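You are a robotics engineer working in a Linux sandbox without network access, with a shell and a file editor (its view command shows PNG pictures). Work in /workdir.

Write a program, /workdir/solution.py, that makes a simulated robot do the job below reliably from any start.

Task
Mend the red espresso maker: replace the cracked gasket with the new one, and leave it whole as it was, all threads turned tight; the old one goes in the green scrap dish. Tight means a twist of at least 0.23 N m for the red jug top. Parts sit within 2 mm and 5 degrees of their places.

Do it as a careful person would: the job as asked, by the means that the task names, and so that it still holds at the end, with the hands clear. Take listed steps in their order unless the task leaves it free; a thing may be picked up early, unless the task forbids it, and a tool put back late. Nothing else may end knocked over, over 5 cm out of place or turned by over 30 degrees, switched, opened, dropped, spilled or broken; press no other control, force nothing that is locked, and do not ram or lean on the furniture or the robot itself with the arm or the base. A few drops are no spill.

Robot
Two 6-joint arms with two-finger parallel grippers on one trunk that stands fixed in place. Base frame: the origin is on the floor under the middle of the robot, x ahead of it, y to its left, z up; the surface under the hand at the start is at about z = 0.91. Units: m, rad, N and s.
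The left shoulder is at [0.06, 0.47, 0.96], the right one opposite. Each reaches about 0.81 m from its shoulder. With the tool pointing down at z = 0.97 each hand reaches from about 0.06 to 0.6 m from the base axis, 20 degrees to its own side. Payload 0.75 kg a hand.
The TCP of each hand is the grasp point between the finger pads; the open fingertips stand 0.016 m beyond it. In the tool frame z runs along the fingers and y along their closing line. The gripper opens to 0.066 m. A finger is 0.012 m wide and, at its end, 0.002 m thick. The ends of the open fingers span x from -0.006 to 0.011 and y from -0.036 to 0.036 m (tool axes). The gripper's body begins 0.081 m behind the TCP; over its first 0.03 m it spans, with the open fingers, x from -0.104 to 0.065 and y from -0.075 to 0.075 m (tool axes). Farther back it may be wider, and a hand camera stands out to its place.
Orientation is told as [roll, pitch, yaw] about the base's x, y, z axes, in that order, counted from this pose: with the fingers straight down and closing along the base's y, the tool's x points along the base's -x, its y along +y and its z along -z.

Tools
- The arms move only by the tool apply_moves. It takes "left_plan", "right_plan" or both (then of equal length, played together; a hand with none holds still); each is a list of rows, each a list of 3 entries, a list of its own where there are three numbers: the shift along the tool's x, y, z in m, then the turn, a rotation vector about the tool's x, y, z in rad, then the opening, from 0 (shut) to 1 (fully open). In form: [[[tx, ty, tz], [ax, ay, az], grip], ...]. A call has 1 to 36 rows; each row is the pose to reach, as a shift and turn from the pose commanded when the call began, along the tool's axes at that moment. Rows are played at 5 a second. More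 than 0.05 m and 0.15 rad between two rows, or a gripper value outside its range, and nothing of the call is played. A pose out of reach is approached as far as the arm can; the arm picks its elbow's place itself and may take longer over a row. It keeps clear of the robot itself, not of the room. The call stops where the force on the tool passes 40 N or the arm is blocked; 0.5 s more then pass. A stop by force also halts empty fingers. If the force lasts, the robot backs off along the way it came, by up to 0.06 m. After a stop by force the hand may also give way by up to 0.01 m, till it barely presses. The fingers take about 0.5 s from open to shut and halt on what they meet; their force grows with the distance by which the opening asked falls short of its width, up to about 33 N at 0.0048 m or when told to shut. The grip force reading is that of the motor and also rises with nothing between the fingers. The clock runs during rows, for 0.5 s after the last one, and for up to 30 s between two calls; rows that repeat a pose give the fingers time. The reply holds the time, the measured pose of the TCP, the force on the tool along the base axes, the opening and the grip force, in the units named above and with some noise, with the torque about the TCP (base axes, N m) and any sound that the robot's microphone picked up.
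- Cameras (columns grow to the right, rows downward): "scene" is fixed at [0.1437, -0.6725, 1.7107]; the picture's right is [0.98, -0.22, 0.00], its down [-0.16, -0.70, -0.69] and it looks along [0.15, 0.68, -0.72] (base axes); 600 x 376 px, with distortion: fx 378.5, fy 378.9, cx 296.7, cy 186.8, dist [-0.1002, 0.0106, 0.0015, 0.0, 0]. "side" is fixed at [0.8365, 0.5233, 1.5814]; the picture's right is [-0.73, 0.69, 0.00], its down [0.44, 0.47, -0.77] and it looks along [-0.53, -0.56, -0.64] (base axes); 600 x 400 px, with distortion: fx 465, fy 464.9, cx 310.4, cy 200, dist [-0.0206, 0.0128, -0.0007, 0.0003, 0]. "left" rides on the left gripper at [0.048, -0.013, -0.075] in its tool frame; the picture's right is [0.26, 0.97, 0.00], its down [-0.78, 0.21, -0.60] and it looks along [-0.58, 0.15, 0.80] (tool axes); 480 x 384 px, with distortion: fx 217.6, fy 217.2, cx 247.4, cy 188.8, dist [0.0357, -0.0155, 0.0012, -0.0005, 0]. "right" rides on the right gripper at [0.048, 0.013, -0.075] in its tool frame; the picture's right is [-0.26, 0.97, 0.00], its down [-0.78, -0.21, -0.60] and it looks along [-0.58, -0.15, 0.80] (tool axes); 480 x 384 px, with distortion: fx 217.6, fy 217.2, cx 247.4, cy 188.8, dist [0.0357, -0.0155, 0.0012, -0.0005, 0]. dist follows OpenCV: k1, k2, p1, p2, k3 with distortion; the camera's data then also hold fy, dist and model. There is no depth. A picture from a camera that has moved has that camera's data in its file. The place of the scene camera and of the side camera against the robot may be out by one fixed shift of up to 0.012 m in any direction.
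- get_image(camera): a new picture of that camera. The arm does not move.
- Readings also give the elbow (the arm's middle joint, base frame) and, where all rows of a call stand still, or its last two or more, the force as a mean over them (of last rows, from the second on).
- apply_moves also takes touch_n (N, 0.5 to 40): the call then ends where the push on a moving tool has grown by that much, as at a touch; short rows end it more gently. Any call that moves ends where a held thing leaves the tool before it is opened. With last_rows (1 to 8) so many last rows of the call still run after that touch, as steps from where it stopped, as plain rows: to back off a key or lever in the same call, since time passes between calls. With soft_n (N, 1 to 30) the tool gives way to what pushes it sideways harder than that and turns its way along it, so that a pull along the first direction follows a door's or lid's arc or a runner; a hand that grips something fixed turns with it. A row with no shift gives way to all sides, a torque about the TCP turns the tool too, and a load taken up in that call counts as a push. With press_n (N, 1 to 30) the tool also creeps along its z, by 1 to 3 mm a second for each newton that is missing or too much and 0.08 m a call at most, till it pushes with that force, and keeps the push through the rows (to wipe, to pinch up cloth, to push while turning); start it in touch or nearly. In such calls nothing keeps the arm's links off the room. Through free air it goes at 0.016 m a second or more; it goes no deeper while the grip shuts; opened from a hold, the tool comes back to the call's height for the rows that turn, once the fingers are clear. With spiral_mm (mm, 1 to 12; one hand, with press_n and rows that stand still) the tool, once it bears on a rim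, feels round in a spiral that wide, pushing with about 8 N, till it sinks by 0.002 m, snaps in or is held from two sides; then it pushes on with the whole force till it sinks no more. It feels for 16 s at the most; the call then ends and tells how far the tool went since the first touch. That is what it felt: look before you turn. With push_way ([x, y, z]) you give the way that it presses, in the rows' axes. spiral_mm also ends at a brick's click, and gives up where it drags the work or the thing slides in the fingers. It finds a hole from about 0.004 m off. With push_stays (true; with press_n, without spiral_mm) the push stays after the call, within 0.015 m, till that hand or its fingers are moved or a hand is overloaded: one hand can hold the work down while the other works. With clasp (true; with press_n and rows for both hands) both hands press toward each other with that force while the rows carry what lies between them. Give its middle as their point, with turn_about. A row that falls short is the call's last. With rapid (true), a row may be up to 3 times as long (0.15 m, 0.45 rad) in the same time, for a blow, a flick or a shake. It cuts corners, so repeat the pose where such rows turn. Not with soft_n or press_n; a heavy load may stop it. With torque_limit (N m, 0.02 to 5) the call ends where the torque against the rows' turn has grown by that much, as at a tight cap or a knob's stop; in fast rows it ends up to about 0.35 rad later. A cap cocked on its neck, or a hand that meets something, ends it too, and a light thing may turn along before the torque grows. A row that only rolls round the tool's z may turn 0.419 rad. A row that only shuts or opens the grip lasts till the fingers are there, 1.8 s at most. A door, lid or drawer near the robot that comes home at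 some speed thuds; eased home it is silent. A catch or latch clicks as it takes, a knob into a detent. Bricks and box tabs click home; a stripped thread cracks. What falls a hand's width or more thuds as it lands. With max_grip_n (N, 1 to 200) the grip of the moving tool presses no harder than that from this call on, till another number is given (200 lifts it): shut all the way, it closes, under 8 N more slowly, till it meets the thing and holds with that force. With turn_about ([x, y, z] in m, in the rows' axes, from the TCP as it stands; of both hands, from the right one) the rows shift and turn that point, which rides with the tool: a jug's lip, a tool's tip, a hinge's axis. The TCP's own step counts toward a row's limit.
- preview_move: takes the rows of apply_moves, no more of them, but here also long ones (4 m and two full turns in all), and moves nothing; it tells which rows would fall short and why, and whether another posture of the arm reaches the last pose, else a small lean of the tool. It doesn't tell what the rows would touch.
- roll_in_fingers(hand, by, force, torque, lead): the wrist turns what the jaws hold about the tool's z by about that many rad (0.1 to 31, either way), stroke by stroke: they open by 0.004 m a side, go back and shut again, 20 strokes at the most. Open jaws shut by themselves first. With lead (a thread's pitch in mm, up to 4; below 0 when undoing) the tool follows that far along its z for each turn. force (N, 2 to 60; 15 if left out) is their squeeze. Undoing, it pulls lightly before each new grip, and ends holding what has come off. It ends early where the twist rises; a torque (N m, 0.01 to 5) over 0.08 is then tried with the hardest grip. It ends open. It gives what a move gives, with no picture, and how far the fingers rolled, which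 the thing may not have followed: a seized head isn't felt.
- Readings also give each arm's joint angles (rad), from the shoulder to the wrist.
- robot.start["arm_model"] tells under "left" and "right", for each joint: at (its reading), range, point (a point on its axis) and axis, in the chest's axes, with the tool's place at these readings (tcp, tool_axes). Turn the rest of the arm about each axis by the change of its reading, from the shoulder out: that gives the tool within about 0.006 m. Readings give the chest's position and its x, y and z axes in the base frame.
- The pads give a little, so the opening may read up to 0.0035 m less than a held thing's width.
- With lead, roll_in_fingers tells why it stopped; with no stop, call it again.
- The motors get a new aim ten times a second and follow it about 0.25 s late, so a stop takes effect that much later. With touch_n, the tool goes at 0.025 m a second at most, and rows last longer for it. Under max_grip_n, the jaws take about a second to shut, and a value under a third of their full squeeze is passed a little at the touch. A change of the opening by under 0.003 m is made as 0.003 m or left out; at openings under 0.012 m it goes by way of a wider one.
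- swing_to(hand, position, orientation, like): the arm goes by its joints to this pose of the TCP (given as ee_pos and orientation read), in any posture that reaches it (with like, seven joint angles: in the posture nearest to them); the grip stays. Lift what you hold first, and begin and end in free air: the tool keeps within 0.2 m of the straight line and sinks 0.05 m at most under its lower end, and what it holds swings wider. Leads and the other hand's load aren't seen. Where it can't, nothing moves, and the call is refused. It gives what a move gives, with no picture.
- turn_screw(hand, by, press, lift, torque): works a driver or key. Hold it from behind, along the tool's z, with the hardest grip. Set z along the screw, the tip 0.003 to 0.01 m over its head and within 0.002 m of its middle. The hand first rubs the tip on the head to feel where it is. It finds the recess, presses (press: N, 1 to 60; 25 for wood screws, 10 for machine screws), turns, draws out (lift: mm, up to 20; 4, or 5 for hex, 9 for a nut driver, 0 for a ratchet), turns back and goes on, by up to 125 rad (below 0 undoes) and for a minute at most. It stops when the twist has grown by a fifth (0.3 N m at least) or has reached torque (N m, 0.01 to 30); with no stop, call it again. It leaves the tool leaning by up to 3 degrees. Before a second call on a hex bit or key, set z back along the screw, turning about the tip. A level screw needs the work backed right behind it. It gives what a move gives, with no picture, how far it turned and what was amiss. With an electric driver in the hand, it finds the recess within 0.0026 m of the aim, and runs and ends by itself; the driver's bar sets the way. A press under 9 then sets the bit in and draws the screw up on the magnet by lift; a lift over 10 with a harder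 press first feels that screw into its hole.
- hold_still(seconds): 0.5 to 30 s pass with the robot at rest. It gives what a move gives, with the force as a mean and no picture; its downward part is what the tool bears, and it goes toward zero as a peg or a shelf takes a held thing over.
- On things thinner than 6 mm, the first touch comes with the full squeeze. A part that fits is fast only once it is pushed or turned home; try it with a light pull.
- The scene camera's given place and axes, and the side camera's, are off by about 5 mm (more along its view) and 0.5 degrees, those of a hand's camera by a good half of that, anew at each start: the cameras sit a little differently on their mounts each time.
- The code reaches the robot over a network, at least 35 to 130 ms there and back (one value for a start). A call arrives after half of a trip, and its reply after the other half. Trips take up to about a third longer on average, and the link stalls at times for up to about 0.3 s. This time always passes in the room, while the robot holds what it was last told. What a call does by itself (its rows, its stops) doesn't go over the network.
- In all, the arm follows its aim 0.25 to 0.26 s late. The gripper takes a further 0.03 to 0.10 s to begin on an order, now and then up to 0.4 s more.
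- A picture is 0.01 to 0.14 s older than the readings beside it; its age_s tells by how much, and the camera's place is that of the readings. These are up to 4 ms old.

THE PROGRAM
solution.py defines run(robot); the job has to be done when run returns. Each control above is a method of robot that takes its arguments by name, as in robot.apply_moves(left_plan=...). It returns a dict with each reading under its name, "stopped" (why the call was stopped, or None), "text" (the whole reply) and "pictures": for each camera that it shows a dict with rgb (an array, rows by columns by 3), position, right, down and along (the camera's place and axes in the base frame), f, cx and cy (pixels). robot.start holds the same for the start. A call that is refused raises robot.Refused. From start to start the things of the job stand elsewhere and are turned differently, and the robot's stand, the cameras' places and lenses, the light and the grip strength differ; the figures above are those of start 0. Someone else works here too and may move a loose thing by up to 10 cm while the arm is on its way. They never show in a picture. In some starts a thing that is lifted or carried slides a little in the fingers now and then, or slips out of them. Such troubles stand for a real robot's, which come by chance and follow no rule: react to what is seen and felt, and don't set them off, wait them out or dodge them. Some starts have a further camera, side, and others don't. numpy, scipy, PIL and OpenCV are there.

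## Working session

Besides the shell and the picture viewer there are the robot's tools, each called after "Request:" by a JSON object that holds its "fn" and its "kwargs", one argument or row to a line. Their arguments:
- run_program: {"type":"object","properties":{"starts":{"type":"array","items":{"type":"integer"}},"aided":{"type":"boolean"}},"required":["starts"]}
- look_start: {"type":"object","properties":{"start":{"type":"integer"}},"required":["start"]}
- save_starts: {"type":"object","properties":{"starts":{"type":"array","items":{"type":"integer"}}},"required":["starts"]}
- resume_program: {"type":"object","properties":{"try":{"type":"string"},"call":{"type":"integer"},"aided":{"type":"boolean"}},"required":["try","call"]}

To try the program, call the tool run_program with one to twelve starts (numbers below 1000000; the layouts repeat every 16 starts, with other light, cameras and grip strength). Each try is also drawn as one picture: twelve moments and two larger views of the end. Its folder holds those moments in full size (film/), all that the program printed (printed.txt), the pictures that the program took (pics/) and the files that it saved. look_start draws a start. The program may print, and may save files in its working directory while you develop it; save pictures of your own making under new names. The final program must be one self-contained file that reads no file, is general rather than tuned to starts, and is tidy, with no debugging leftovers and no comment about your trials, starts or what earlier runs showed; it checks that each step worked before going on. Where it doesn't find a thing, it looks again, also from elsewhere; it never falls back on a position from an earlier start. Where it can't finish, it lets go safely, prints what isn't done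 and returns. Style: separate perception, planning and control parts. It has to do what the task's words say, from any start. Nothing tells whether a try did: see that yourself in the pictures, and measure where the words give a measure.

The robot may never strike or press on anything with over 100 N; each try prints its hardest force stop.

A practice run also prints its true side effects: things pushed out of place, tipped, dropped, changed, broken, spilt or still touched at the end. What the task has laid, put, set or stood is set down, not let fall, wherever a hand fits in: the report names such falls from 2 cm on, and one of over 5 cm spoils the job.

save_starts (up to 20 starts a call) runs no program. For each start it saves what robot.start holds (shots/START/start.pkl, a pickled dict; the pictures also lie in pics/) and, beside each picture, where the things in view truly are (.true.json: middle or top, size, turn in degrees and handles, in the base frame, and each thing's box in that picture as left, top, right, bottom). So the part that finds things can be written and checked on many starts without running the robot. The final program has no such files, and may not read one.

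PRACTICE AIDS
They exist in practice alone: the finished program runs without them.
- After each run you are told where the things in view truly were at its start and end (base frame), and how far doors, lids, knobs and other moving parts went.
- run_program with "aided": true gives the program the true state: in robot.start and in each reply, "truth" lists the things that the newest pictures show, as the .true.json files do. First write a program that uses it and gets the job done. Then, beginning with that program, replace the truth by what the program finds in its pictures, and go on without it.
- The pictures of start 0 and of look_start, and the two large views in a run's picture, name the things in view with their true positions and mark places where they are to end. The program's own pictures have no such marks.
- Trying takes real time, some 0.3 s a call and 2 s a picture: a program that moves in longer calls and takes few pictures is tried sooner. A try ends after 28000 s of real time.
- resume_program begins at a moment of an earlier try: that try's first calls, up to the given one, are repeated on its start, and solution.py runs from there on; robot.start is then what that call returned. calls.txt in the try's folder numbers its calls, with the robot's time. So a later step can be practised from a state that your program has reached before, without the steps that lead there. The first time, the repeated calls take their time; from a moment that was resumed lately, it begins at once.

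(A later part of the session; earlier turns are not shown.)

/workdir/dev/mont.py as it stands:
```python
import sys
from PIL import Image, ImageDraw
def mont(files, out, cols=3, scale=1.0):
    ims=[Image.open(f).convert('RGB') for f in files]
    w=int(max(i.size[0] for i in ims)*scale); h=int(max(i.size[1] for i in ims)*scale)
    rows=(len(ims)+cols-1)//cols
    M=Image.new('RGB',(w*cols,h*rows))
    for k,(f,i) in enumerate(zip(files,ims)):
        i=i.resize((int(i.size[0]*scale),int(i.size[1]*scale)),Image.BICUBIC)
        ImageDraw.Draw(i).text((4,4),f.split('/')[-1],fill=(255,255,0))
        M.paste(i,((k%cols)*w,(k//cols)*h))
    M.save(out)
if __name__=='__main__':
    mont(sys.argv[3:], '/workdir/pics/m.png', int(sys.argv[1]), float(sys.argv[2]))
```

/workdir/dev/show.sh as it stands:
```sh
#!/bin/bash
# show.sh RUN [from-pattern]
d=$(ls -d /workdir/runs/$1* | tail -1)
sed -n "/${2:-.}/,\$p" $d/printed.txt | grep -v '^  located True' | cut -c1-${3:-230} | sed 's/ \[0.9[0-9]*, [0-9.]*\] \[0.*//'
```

```bash
cd /workdir; dev/show.sh 011 'near' 200| grep -v 'truth \(filter\|crack\|two-cup fun\)' | head -75 | sed 's/q \[[^]]*\] dq/dq/' | tr -s ' ' | awk '/truth/{printf " | %s %s %s %s", $(NF-4), $(NF-3), $(NF-2), $(NF-1); next}{printf "\n%s", $0}' | cut -c1-230; P=runs/025_start0/pics; ls $P | grep right.png; python3 dev/mont.py 2 1.6 $(ls $P/*right.png | tail -2) $(ls runs/011*/pics/*right.png | sed -n '6,8p') $(ls $P/*left.png | sed -n '11p')
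```

```text
near right n 12 t 18.9 dq [ 6. 3. 12. 5. 5. 0.] [-1.2 2.2 1.7] mm [ 0.3 0.12 -0. ] deg F [-2.9, -7.4, 1.5] T [0.03, -0.13, -0.1] o 0.066 0.0 None
True
near right n 15 t 21.3 dq [ 0. 47. 8. 6. -4. -3.] [ 0.5 0.2 -0.3] mm [ 0.1 0.01 -0.05] deg F [0.2, 2.7, -3.0] T [0.0, 0.03, -0.01] o 0.066 0.0 None | [0.379, 0.115, 0.939] -136.0 | [0.387, 0.123, 1.013] -136.0
in right n 17 t 23.5 dq [ 1. 4. 14. 3. 0. 3.] [0.8 1. 0.3] mm [ 0.26 0.35 -0.04] deg F [-2.7, -7.8, 1.6] T [0.0, -0.1, -0.16] o 0.066 0.1 None
True
in right n 23 t 28.5 dq [ 0. 27. 8. 4. -5. 3.] [-0.6 -0.2 -0.1] mm [ 0.28 0.35 -0.22] deg F [0.3, -1.1, -0.3] T [-0.02, 0.12, 0.13] o 0.066 0.0 None | [0.379, 0.115, 0.939] -136.0 | [0.387, 0.123, 1.013] -136.0
in right n 25 t 30.6 dq [ 2. 3. 20. -9. 2. 14.] [ 0.3 0.2 -0.6] mm [0.21 0.18 0.04] deg F [-3.5, -6.0, 1.1] T [0.04, -0.03, -0.21] o 0.066 0.0 None
True
in right n 34 t 38.2 dq [ 4. 26. 17. -2. -6. 10.] [0.1 0.1 0.2] mm [0.4 0.19 0.03] deg F [-1.2, -2.2, -0.3] T [0.01, 0.17, 0.16] o 0.066 0.1 None | [0.379, 0.115, 0.939] -136.0 | [0.387, 0.123, 1.013] -136.0
shut right n 37 t 40.9 dq [ 0. 28. 8. 9. 2. -10.] [ 1.2 -0.3 -0.2] mm [ 0.2 0.23 -0.17] deg F [0.5, -0.6, -0.8] T [-0.05, -0.01, 0.09] o 0.0614 32.5 N | [0.379, 0.115, 0.939] -135.0 | [0.388, 0.122, 1.013] -135.0
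above left n 39 t 44.5 dq [ 0. 1. 20. 1. -4. 3.] [ 2.2 -0.2 -0. ] mm [-0.25 -0.47 0.06] deg F [-8.2, 6.6, -6.0] T [0.02, -0.04, 0.01] o 0.066 0.1 None | [0.379, 0.115, 0.939] -135.0 | [0.388, 0.122, 1.013] -135.0
jug [381.1 122.4 910. ] tilt 0.0 yaw 44.0 0.999999999412445 0.6276595744680851 | [0.379, 0.115, 0.939] -135.0 | [0.388, 0.122, 1.013] -135.0
in left n 46 t 52.1 dq [ 1. 5. 8. 0. -2. 0.] [-0.2 0.2 0.6] mm [-0.04 -0.02 -0.04] deg F [-1.1, 1.0, -0.5] T [-0.03, -0.06, 0.04] o 0.066 0.1 None | [0.379, 0.115, 0.939] -135.0 | [0.388, 0.122, 1.013] -135.0
contact left n 48 t 54.3 dq [-2. 13. 6. 1. 2. -8.] [-0. 0.9 0.7] mm [ 0.09 0.04 -0.09] deg F [-2.9, 2.2, -1.8] T [0.07, 0.09, -0.06] o 0.066 0.1 None | [0.378, 0.115, 0.939] -135.0 | [0.387, 0.123, 1.013] -135.0
crank left n 50 t 56.6 dq [ -2. 38. -2. -3. 6. -15.] [0. 0.6 1. ] mm [ 0.17 -0.02 -0.54] deg F [4.7, -2.0, 2.8] T [0.0, 0.11, -0.18] o 0.066 0.2 None | [0.378, 0.116, 0.94] -134.0 | [0.386, 0.123, 1.014] -134.0
crank left n 52 t 58.9 dq [ -2. 41. -7. -3. 7. -33.] [0.3 1.2 2.1] mm [ 0.11 -0.16 -1.51] deg F [2.2, -1.2, -4.9] T [-0.2, -0.26, -0.43] o 0.066 0.1 None | [0.378, 0.117, 0.94] -134.0 | [0.386, 0.123, 1.014] -134.0
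crank left n 54 t 61.2 dq [ -3. 37. -10. -5. 7. -40.] [0.6 0.4 1. ] mm [ 0.14 -0.06 -1.98] deg F [6.0, -4.1, 5.4] T [-0.06, -0.17, -0.61] o 0.066 0.3 None | [0.377, 0.117, 0.94] -134.0 | [0.386, 0.123, 1.014] -133.0
crank left n 56 t 63.5 dq [ -1. 47. -15. -6. 11. -47.] [1. 0.6 2.7] mm [ 0.22 -0.26 -2.36] deg F [5.7, -1.8, -0.6] T [-0.16, -0.26, -0.72] o 0.066 0.2 None | [0.377, 0.117, 0.94] -134.0 | [0.385, 0.123, 1.014] -131.0
crank left n 58 t 65.7 dq [ 2. 39. -9. -7. 8. -58.] [-0. 0.4 1.4] mm [ 0.34 -0.18 -3.14] deg F [8.9, -5.3, 4.1] T [0.02, -0.24, -0.83] o 0.0661 0.0 Non | [0.377, 0.117, 0.94] -133.0 | [0.385, 0.124, 1.014] -130.0
crank left n 60 t 68.0 dq [ 1. 35. 1. -4. 2. -33.] [-0.9 1.3 1.5] mm [ 0.15 -0.2 -1.67] deg F [7.7, -5.5, 3.2] T [0.14, -0.09, -0.46] o 0.0661 0.3 Non | [0.377, 0.117, 0.94] -133.0 | [0.384, 0.125, 1.014] -127.0
crank left n 62 t 70.3 dq [ -3. 32. 8. -2. 2. -31.] [0.7 1.5 1.9] mm [-0.1 -0.26 -1.33] deg F [3.9, -2.6, 0.6] T [0.02, 0.0, -0.42] o 0.0661 0.4 None | [0.377, 0.117, 0.94] -133.0 | [0.384, 0.124, 1.014] -125.0
crank left n 64 t 72.6 dq [ -3. 32. 3. -4. -0. -28.] [0.1 0.6 2.6] mm [-0.15 -0.29 -1.28] deg F [6.4, -3.4, 3.9] T [0.02, 0.1, -0.42] o 0.0661 0.4 None | [0.377, 0.117, 0.94] -133.0 | [0.384, 0.125, 1.014] -123.0
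crank left n 66 t 75.0 dq [ -6. 38. 1. -6. -0. -26.] [0.8 2.3 1.8] mm [-0.04 -0.33 -0.99] deg F [6.9, -5.1, 2.5] T [-0.05, -0.01, -0.31] o 0.066 0.2 None | [0.377, 0.117, 0.94] -133.0 | [0.383, 0.125, 1.014] -117.0
crank left n 68 t 77.3 dq [ -5. 34. 9. -3. -7. -22.] [-0.8 1.5 1.2] mm [-0.32 -0.22 -0.88] deg F [8.7, -6.2, 4.3] T [0.04, 0.0, -0.24] o 0.066 0.9 None | [0.377, 0.117, 0.939] -132.0 | [0.382, 0.127, 1.014] -111.0
crank left n 70 t 79.7 dq [-3. 37. 2. -4. 2. -8.] [-0.3 1.6 1.6] mm [ 0.07 -0.3 -0.18] deg F [7.3, -6.2, 3.3] T [0.15, 0.05, -0.14] o 0.066 0.2 None | [0.378, 0.117, 0.94] -133.0 | [0.381, 0.126, 1.014] -105.0
crank left n 72 t 82.2 dq [-3. 36. 10. -2. -2. -8.] [-1.2 1.7 -0.5] mm [ 0.04 -0.09 -0.19] deg F [7.8, -7.9, 2.9] T [0.02, 0.13, -0.06] o 0.066 0.1 None | [0.378, 0.117, 0.94] -133.0 | [0.38, 0.127, 1.014] -98.0
crank left n 74 t 84.5 dq [-5. 34. 9. 0. -4. -8.] [-0.7 2.1 -0.1] mm [-0.15 0.04 0.01] deg F [8.2, -7.0, 3.5] T [0.12, 0.08, -0.09] o 0.066 0.1 None | [0.378, 0.117, 0.94] -133.0 | [0.379, 0.127, 1.014] -92.0
crank left n 76 t 86.7 dq [ -6. 31. -4. -0. 8. -17.] [0.1 2.4 2.9] mm [ 0.08 -0.12 -0.5 ] deg F [4.8, -4.2, 3.8] T [0.06, 0.1, -0.2] o 0.066 0.0 None | [0.378, 0.117, 0.94] -133.0 | [0.378, 0.127, 1.014] -88.0 | [0.378, 0.117, 0.9
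295_right.png
298_right.png
301_right.png
306_right.png
309_right.png
312_right.png
```

View /workdir/pics/m.png

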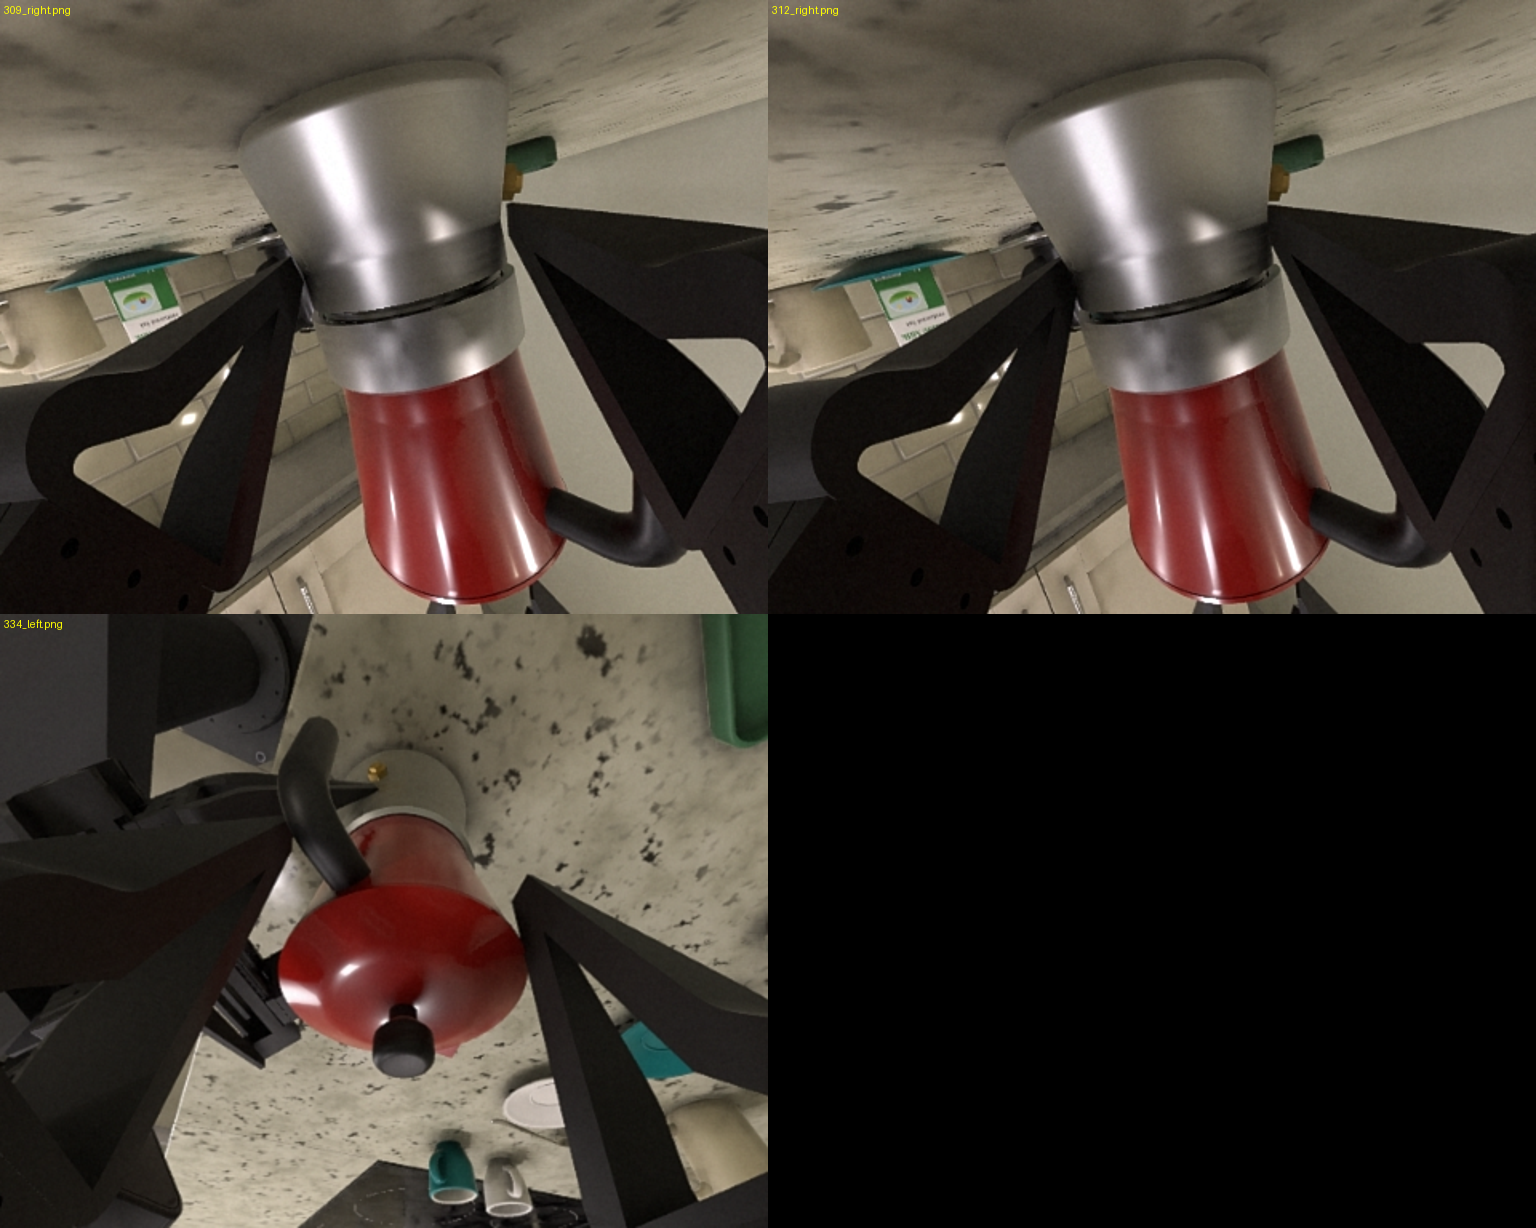

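```bash
cd /workdir; ls; wc -l src/*.py dev/*.py; cat src/a_geometry.py
```

```text
dev
pics
runs
shots
solution.py
src
start0
   114 src/a_geometry.py
   293 src/b_counter.py
   284 src/c_things.py
   278 src/d_arm.py
    41 dev/base.py
    50 dev/common.py
    27 dev/e1.py
    70 dev/e10.py
    19 dev/e11.py
    15 dev/e12.py
    25 dev/e13.py
    33 dev/e14.py
    24 dev/e15.py
    27 dev/e16.py
    26 dev/e17.py
    28 dev/e18.py
    42 dev/e19.py
    24 dev/e2.py
    29 dev/e20.py
    35 dev/e21.py
    61 dev/e3.py
    33 dev/e4.py
    25 dev/e5.py
    41 dev/e6.py
    68 dev/e7.py
    49 dev/e8.py
    66 dev/e9.py
     9 dev/h1.py
    33 dev/hook.py
    25 dev/j1.py
    21 dev/j2.py
    24 dev/k1.py
     7 dev/k2.py
    35 dev/kin.py
    32 dev/lay.py
     3 dev/lib.py
   164 dev/loc.py
    14 dev/mont.py
    28 dev/p1.py
    13 dev/p2.py
    14 dev/r1.py
    20 dev/r2.py
    39 dev/sp.py
    17 dev/t1.py
    19 dev/t2.py
    16 dev/t3.py
    17 dev/t4.py
    21 dev/t5.py
    31 dev/t6.py
     9 dev/t7.py
    67 dev/t8.py
    12 dev/v1.py
    31 dev/views.py
  2548 total
import math

import cv2
import numpy as np
from scipy.ndimage import map_coordinates
from scipy.optimize import least_squares
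from scipy.spatial.transform import Rotation

HANDS = ("left", "right")
UP = np.array([0.0, 0.0, 1.0])
COUNTER = 0.91
FULL_OPENING = 0.066
TOOL_DOWN = np.diag([-1.0, 1.0, -1.0])


class Trouble(Exception):
    """A step did not work and could not be made good."""


# ----------------------------------------------------------------------------
# Geometry
# ----------------------------------------------------------------------------

def turn(vector):
    return cv2.Rodrigues(np.asarray(vector, float))[0]


def turn_of(matrix):
    return Rotation.from_matrix(matrix).as_rotvec()


def squared_up(matrix):
    u, _, vt = np.linalg.svd(matrix)
    return u @ vt


def unit(vector):
    return vector / np.maximum(np.linalg.norm(vector, axis=-1, keepdims=True), 1e-12)


def norm(vector):
    return float(np.linalg.norm(vector))


def wrapped(angle):
    return (angle + math.pi) % (2 * math.pi) - math.pi


def heading(angle):
    return np.array([math.cos(angle), math.sin(angle), 0.0])


def bearing(vector):
    return math.atan2(vector[1], vector[0])


def tool_axes(roll, pitch, yaw):
    return Rotation.from_euler("xyz", [roll, pitch, yaw]).as_matrix() @ TOOL_DOWN


def circle(radius, height, count=72):
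    angle = np.linspace(0, 2 * math.pi, count, endpoint=False)
    return np.c_[radius * np.cos(angle), radius * np.sin(angle), np.full(count, height)]


def disc(radius):
    return cv2.getStructuringElement(cv2.MORPH_ELLIPSE, (2 * radius + 1, 2 * radius + 1))


class Pose:
    """A place p and axes R (as columns)."""

    def __init__(self, p, R=None):
        self.p = np.array(p, float)
        self.R = np.eye(3) if R is None else np.array(R, float)

    def __matmul__(self, other):
        return Pose(self.p + self.R @ other.p, self.R @ other.R)

    def inverse(self):
        return Pose(-self.R.T @ self.p, self.R.T)

    def outward(self, points):
        return np.asarray(points) @ self.R.T + self.p

    def inward(self, points):
        return (np.asarray(points) - self.p) @ self.R

    def shifted(self, shift):
        return Pose(self.p + shift, self.R)

    def nudged(self, step):
        return Pose(self.p + step[:3], turn(step[3:]) @ self.R)

    def step_to(self, other):
        return np.r_[other.p - self.p, turn_of(other.R @ self.R.T)]

    def swung(self, centre, vector):
        r = turn(vector)
        return Pose(centre + r @ (self.p - centre), r @ self.R)

    @property
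    def yaw(self):
        return bearing(self.R[:, 0])

    @property
    def tilt(self):
        return math.acos(min(1.0, self.R[2, 2]))


def upright(x, y, height=0.0, yaw=0.0):
    return Pose([x, y, COUNTER + height], turn(UP * yaw))
```

```bash
cd /workdir; cat src/b_counter.py
```

```text
# ----------------------------------------------------------------------------
# Perception: pictures, and where they were taken from
# ----------------------------------------------------------------------------

MAP_ORIGIN = np.array([0.22, -0.50])
MAP_SHAPE = (1140, 660)
MAP_STEP = 0.001
MAP_X, MAP_Y = np.meshgrid((MAP_ORIGIN[0] + MAP_STEP * np.arange(MAP_SHAPE[1])).astype(np.float32),
                           (MAP_ORIGIN[1] + MAP_STEP * np.arange(MAP_SHAPE[0])).astype(np.float32))


class View:
    """A picture with its lens and the best known pose of its camera."""

    def __init__(self, camera, picture):
        self.camera = camera
        self.rgb = np.asarray(picture["rgb"])[..., :3]
        self.height, self.width = self.rgb.shape[:2]
        self.focal = (float(picture["f"]), float(picture.get("fy", picture["f"])))
        self.centre = (float(picture["cx"]), float(picture["cy"]))
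        self.distortion = [float(k) for k in picture.get("dist", [0] * 5)]
        self.told = Pose(picture["position"],
                         squared_up(np.array([picture["right"], picture["down"], picture["along"]]).T))
        self.pose = self.told
        self.located = False
        self.smooth = cv2.GaussianBlur(self.rgb.astype(np.float32), (0, 0), 0.6)
        self.light = self.smooth.mean(2)
        self.level, self.tint = self._counter_colour()
        self.colour = self.smooth / (self.level * np.exp(self.tint))

    def _counter_colour(self):
        """Brightness and colour cast, taken from the bare counter."""
        spots = np.stack([MAP_X[200:1050:4, 80:430:4], MAP_Y[200:1050:4, 80:430:4]], -1).reshape(-1, 2)
        spots = np.c_[spots, np.full(len(spots), COUNTER)]
        pixels = self.project(spots)[self.shows(spots)].astype(int)
        rgb = self.smooth[pixels[:, 1], pixels[:, 0]] if len(pixels) > 50 else self.smooth[::4, ::4].reshape(-1, 3)
        light = rgb.mean(1) + 1
        cast = np.log((rgb + 1) / light[:, None])
        bare = (light > 0.6 * np.percentile(light, 85)) & (np.abs(cast).max(1) < 0.3)
        if bare.sum() < 20:
            bare[:] = True
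        return float(np.median(light[bare])), np.median(cast[bare], 0).astype(np.float32)

    def pixels(self, local):
        depth = np.maximum(local[..., 2], 1e-4)
        x = np.clip(local[..., 0] / depth, -1.7, 1.7)
        y = np.clip(local[..., 1] / depth, -1.7, 1.7)
        k1, k2, p1, p2, k3 = self.distortion
        r2 = x * x + y * y
        gain = 1 + r2 * (k1 + r2 * (k2 + r2 * k3))
        u = x * gain + 2 * p1 * x * y + p2 * (r2 + 2 * x * x)
        v = y * gain + p1 * (r2 + 2 * y * y) + 2 * p2 * x * y
        return np.stack([u * self.focal[0] + self.centre[0], v * self.focal[1] + self.centre[1]], -1)

    def project(self, points):
        return self.pixels(self.pose.inward(points))

    def inside(self, pixels, margin=2):
        return ((pixels[..., 0] > margin) & (pixels[..., 0] < self.width - 1 - margin)
                & (pixels[..., 1] > margin) & (pixels[..., 1] < self.height - 1 - margin))

    def shows(self, points):
        local = self.pose.inward(points)
        return (np.hypot(local[..., 0], local[..., 1]) < 1.6 * local[..., 2]) & self.inside(self.pixels(local))

    def rays(self, pixels):
        pixels = np.asarray(pixels, float)
        lens = np.array([[self.focal[0], 0, self.centre[0]], [0, self.focal[1], self.centre[1]], [0, 0, 1]])
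        flat = cv2.undistortPoints(pixels.reshape(-1, 1, 2), lens, np.array(self.distortion)).reshape(pixels.shape)
        return np.concatenate([flat, np.ones(flat.shape[:-1] + (1,))], -1) @ self.pose.R.T

    def at_height(self, pixels, height):
        rays = self.rays(pixels)
        return self.pose.p + rays * ((COUNTER + height - self.pose.p[2]) / rays[..., 2:])

    def sample(self, image, points):
        pixels = self.project(points)
        return map_coordinates(image, [pixels[..., 1], pixels[..., 0]], order=1, mode="nearest")

    def bare_counter(self):
        """Mask of what has the counter's colour, its small speckles included."""
        colour = cv2.GaussianBlur(self.colour, (0, 0), 0.8) + 0.06
        light = colour.mean(2)
        tinted = np.abs(np.log(colour / light[..., None])).max(2) > 0.17
        dark = light < 0.5
        large = cv2.morphologyEx((tinted | dark).astype(np.uint8), cv2.MORPH_OPEN, disc(5))
        bright = cv2.morphologyEx((tinted & ~dark).astype(np.uint8), cv2.MORPH_OPEN, disc(1))
        return ((cv2.dilate(large, disc(3)) | cv2.dilate(bright, disc(2))) == 0).astype(np.uint8)

    def speckles(self, blur=1.0):
        """The counter's pattern as seen from straight above: pattern, where it is valid, size of a pixel there."""
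        p, R = self.pose.p.astype(np.float32), self.pose.R.astype(np.float32)
        x, y, drop = MAP_X - p[0], MAP_Y - p[1], np.float32(max(p[2] - COUNTER, 0.005))
        local = np.stack([x * R[0, k] + y * R[1, k] - drop * R[2, k] for k in range(3)], -1)
        pixels = self.pixels(local)
        u, v = np.ascontiguousarray(pixels[..., 0]), np.ascontiguousarray(pixels[..., 1])
        depth = np.maximum(local[..., 2], 1e-3)
        size = np.sqrt(depth ** 3 / drop) / self.focal[0] * ((x * x + y * y) / drop ** 2 + 1) ** 0.125
        valid = (self.inside(pixels) & (np.hypot(local[..., 0], local[..., 1]) < 1.6 * local[..., 2]) & (size < 0.006)
                 & (cv2.remap(self.bare_counter(), u, v, cv2.INTER_NEAREST) > 0)).astype(np.float32)
        grey = cv2.remap(np.log(self.light + 0.1 * self.level), u, v, cv2.INTER_CUBIC)
        ground = cv2.GaussianBlur(grey * valid, (0, 0), 6) / (cv2.GaussianBlur(valid, (0, 0), 6) + 1e-3)
        return cv2.GaussianBlur((grey - ground) * valid, (0, 0), blur) * valid, valid, size


def match_speckles(known, seen, reach, half=16, stride=16, least=0.55):
    """Finds patches of one top view in another; gives their places on the counter in both."""
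    side, rim = 2 * half + 1, half + reach
    usable = ((cv2.blur(seen[1], (side, side)) > 0.85) & (cv2.blur(known[1], (side, side)) > 0.6)
              & (cv2.blur(seen[0] ** 2, (side, side)) > 0.015 ** 2))
    pairs = []
    for y, x in np.argwhere(usable[rim:-rim:stride, rim:-rim:stride]) * stride + rim:
        score = cv2.matchTemplate(known[0][y - rim:y + rim + 1, x - rim:x + rim + 1],
                                  seen[0][y - half:y + half + 1, x - half:x + half + 1], cv2.TM_CCOEFF_NORMED)
        _, best, _, (i, j) = cv2.minMaxLoc(score)
        if best > least and 0 < i < 2 * reach and 0 < j < 2 * reach:
            dx = 0.5 * (score[j, i + 1] - score[j, i - 1]) / (2 * best - score[j, i + 1] - score[j, i - 1] + 1e-9)
            dy = 0.5 * (score[j + 1, i] - score[j - 1, i]) / (2 * best - score[j + 1, i] - score[j - 1, i] + 1e-9)
            pairs.append((x + i - reach + dx, y + j - reach + dy, x, y))
    pairs = np.array(pairs).reshape(-1, 4)
    return MAP_ORIGIN + MAP_STEP * pairs[:, :2], MAP_ORIGIN + MAP_STEP * pairs[:, 2:]


def consistent(first, second, tolerance):
    """Keeps the matches that fit one plane."""
    if len(first) >= 10:
        found, keep = cv2.findHomography(second * 1000, first * 1000, cv2.RANSAC, tolerance * 1000, maxIters=3000)
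        if found is not None and keep.sum() >= 10:
            return first[keep.ravel() > 0], second[keep.ravel() > 0]
    return first[:0], second[:0]


def on_counter(places):
    return np.c_[places, np.full(len(places), COUNTER)]


def counter_hits(pose, local_rays):
    rays = local_rays @ pose.R.T
    return pose.p[:2] + rays[:, :2] * ((COUNTER - pose.p[2]) / rays[:, 2:])


class CounterMap:
    """A picture of the counter's speckles, made in this run, against which each camera is located."""

    WIDE = ((45, 22, 0.004, 1.5), (10, 18, 0.002, 1.2), (4, 16, 0.0012, 1.0))
    NARROW = ((12, 16, 0.002, 1.0), (4, 14, 0.001, 0.8))

    def __init__(self):
        self.views = []
        self._clear()

    def _clear(self):
        self.total = np.zeros(MAP_SHAPE, np.float32)
        self.weight = np.zeros(MAP_SHAPE, np.float32)

    def _paint(self, view):
        pattern, valid, size = view.speckles(0.7)
        weight = cv2.erode(valid, disc(2)) / (np.maximum(size, 0.0009) * 1000) ** 4
        self.total += pattern * weight
        self.weight += weight
        self.picture = (self.total / (self.weight + 1e-9), (self.weight > 0).astype(np.float32))

    def _repaint(self):
        self._clear()
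        for view in self.views:
            self._paint(view)

    def add(self, view):
        view.located = True
        self.views.append(view)
        self._paint(view)

    def locate(self, view, wide=False):
        """Corrects the view's pose; tells whether that worked."""
        guess = view.pose
        for stages in ([self.WIDE] if wide else [self.NARROW, self.WIDE]):
            for reach, half, tolerance, blur in stages:
                known, seen = match_speckles(self.picture, view.speckles(blur), reach, half, half - 2)
                tried = len(known)
                known, seen = consistent(known, seen, tolerance)
                if not len(known):
                    break
                rays = view.pose.inward(on_counter(seen))
                fit = least_squares(
                    lambda step: np.r_[(counter_hits(guess.nudged(step), rays) - known).ravel() / (0.4 * tolerance),
                                       step / np.repeat([0.015, 0.06], 3)],
                    guess.step_to(view.pose), loss="soft_l1", x_scale=np.repeat([0.01, 0.03], 3))
                view.pose = guess.nudged(fit.x)
            view.matches = len(known)
            if len(known) >= max(25, 0.45 * tried) and norm(view.pose.p - guess.p) < 0.05:
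                view.located = True
                return True
            view.pose = guess
        return False

    def adjust(self):
        """Adjusts the poses of all the map's views together, which also levels the map."""
        views = self.views
        tops = [view.speckles() for view in views]
        links = []
        for i in range(len(views)):
            for j in range(i):
                first, second = consistent(*match_speckles(tops[i], tops[j], 5, 16, 24, 0.6), 0.0012)
                if len(first):
                    column, row = ((second - MAP_ORIGIN) / MAP_STEP).round().astype(int).T
                    spread = 0.0001 + 0.15 * np.hypot(tops[i][2][row, column], tops[j][2][row, column])
                    links.append((i, j, views[i].pose.inward(on_counter(first)),
                                  views[j].pose.inward(on_counter(second)), spread[:, None]))
        trust = np.array([np.repeat([0.012, 0.06] if view.camera in HANDS else [0.008, 0.01], 3) for view in views])

        def misfit(steps):
            steps = steps.reshape(-1, 6)
            poses = [view.told.nudged(step) for view, step in zip(views, steps)]
            parts = [(steps / trust).ravel()]
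            for i, j, first, second, spread in links:
                size = ((poses[i].p[2] + poses[j].p[2] - 2 * COUNTER)
                        / (views[i].pose.p[2] + views[j].pose.p[2] - 2 * COUNTER))
                parts.append(((counter_hits(poses[i], first) - counter_hits(poses[j], second)) / spread / size).ravel())
            return np.concatenate(parts)

        fit = least_squares(misfit, np.concatenate([view.told.step_to(view.pose) for view in views]),
                            loss="soft_l1", x_scale=np.tile(np.repeat([0.01, 0.03], 3), len(views)), max_nfev=12)
        for view, step in zip(views, fit.x.reshape(-1, 6)):
            view.pose = view.told.nudged(step)
        self._repaint()

    def rescale(self, centre, factor):
        for view in self.views:
            view.pose = Pose(centre + factor * (view.pose.p - centre), view.pose.R)
        self._repaint()


def strongest_fall(image, pixels, normals, reach, gap=1.0):
    """Along each normal, the place where the image falls most: offset, size of the fall, values before and after."""
    offsets = np.arange(-reach - gap, reach + gap + 0.01, 0.25)
    line = pixels[:, None] + offsets[None, :, None] * normals[:, None]
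    values = map_coordinates(image, [line[..., 1], line[..., 0]], order=1, mode="nearest")
    span = int(round(8 * gap))
    fall = values[:, :-span] - values[:, span:]
    offsets = offsets[span // 2:-span // 2]
    best = (fall * (1 - 0.4 * (offsets / reach) ** 2)).argmax(1)
    rows = np.arange(len(pixels))
    peak = fall[rows, best]
    weight = np.maximum(fall - 0.6 * peak[:, None], 0) * (np.abs(offsets - offsets[best][:, None]) < 1.6)
    found = (weight * offsets).sum(1) / (weight.sum(1) + 1e-9)
    return found, peak, values[rows, best], values[rows, best + span]


# Straight edges of a finger in tool axes, y counted outward from its tip's inner face: from, to, samples.
FINGER_EDGES = (((0.00937, 0.00045, 0.01717), (0.01621, 0.01637, -0.018), np.linspace(0.08, 1, 16)),
                ((-0.00052, 0.0, 0.01604), (0.00937, 0.00045, 0.01717), np.linspace(0.2, 0.8, 5)),
                ((-0.02361, 0.00634, -0.048), (-0.00052, 0.0, 0.01604), np.linspace(0, 0.93, 16)))


def fit_mount(nominal, views):
    """The hand camera's true pose in tool axes, from the fingers' outlines in its own pictures."""
    def outline(view):
        points, ways, sides = [], [], []
        for side in (-1, 1):
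            for first, last, shares in FINGER_EDGES:
                first, last = ((np.array(end) + [0, view.opening / 2, 0]) * [1, side, 1] for end in (first, last))
                points += [first + share * (last - first) for share in shares]
                ways += [unit(last - first)] * len(shares)
                sides += [side] * len(shares)
        return np.array(points), np.array(ways), np.array(sides)[:, None]

    step = np.zeros(6)
    for reach in (25, 25, 12, 6, 4, 3):
        mount, marks = nominal.nudged(step), []
        for view in views:
            points, ways, sides = outline(view)
            pixels = view.pixels(mount.inward(points))
            along = unit(view.pixels(mount.inward(points + 1e-4 * ways)) - pixels)
            normals = np.c_[along[:, 1], -along[:, 0]] * sides
            light = view.colour.max(2)
            offset = strongest_fall(-np.log(light + 0.15), pixels, normals, reach)[0]
            pixels = pixels + offset[:, None] * normals
            offset, _, inner, outer = strongest_fall(-light, pixels, normals, 1.5)
            good = view.inside(pixels, 3) & (outer < 1.5 * inner - 0.08)
            marks.append((view, points[good], (pixels + offset[:, None] * normals)[good], normals[good]))

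        def misfit(step):
            mount = nominal.nudged(step)
            parts = [((view.pixels(mount.inward(points)) - pixels) * normals).sum(1) / 0.5
                     for view, points, pixels, normals in marks]
            return np.concatenate(parts + [step / np.repeat([0.003, 0.004], 3)])

        fit = least_squares(misfit, step, loss="cauchy", f_scale=max(1.5, reach / 4), x_scale=0.003)
        step = fit.x
    good = int((np.abs(fit.fun[:-6]) < 1.5).sum())
    return nominal.nudged(step) if good >= 30 * len(views) else None
```

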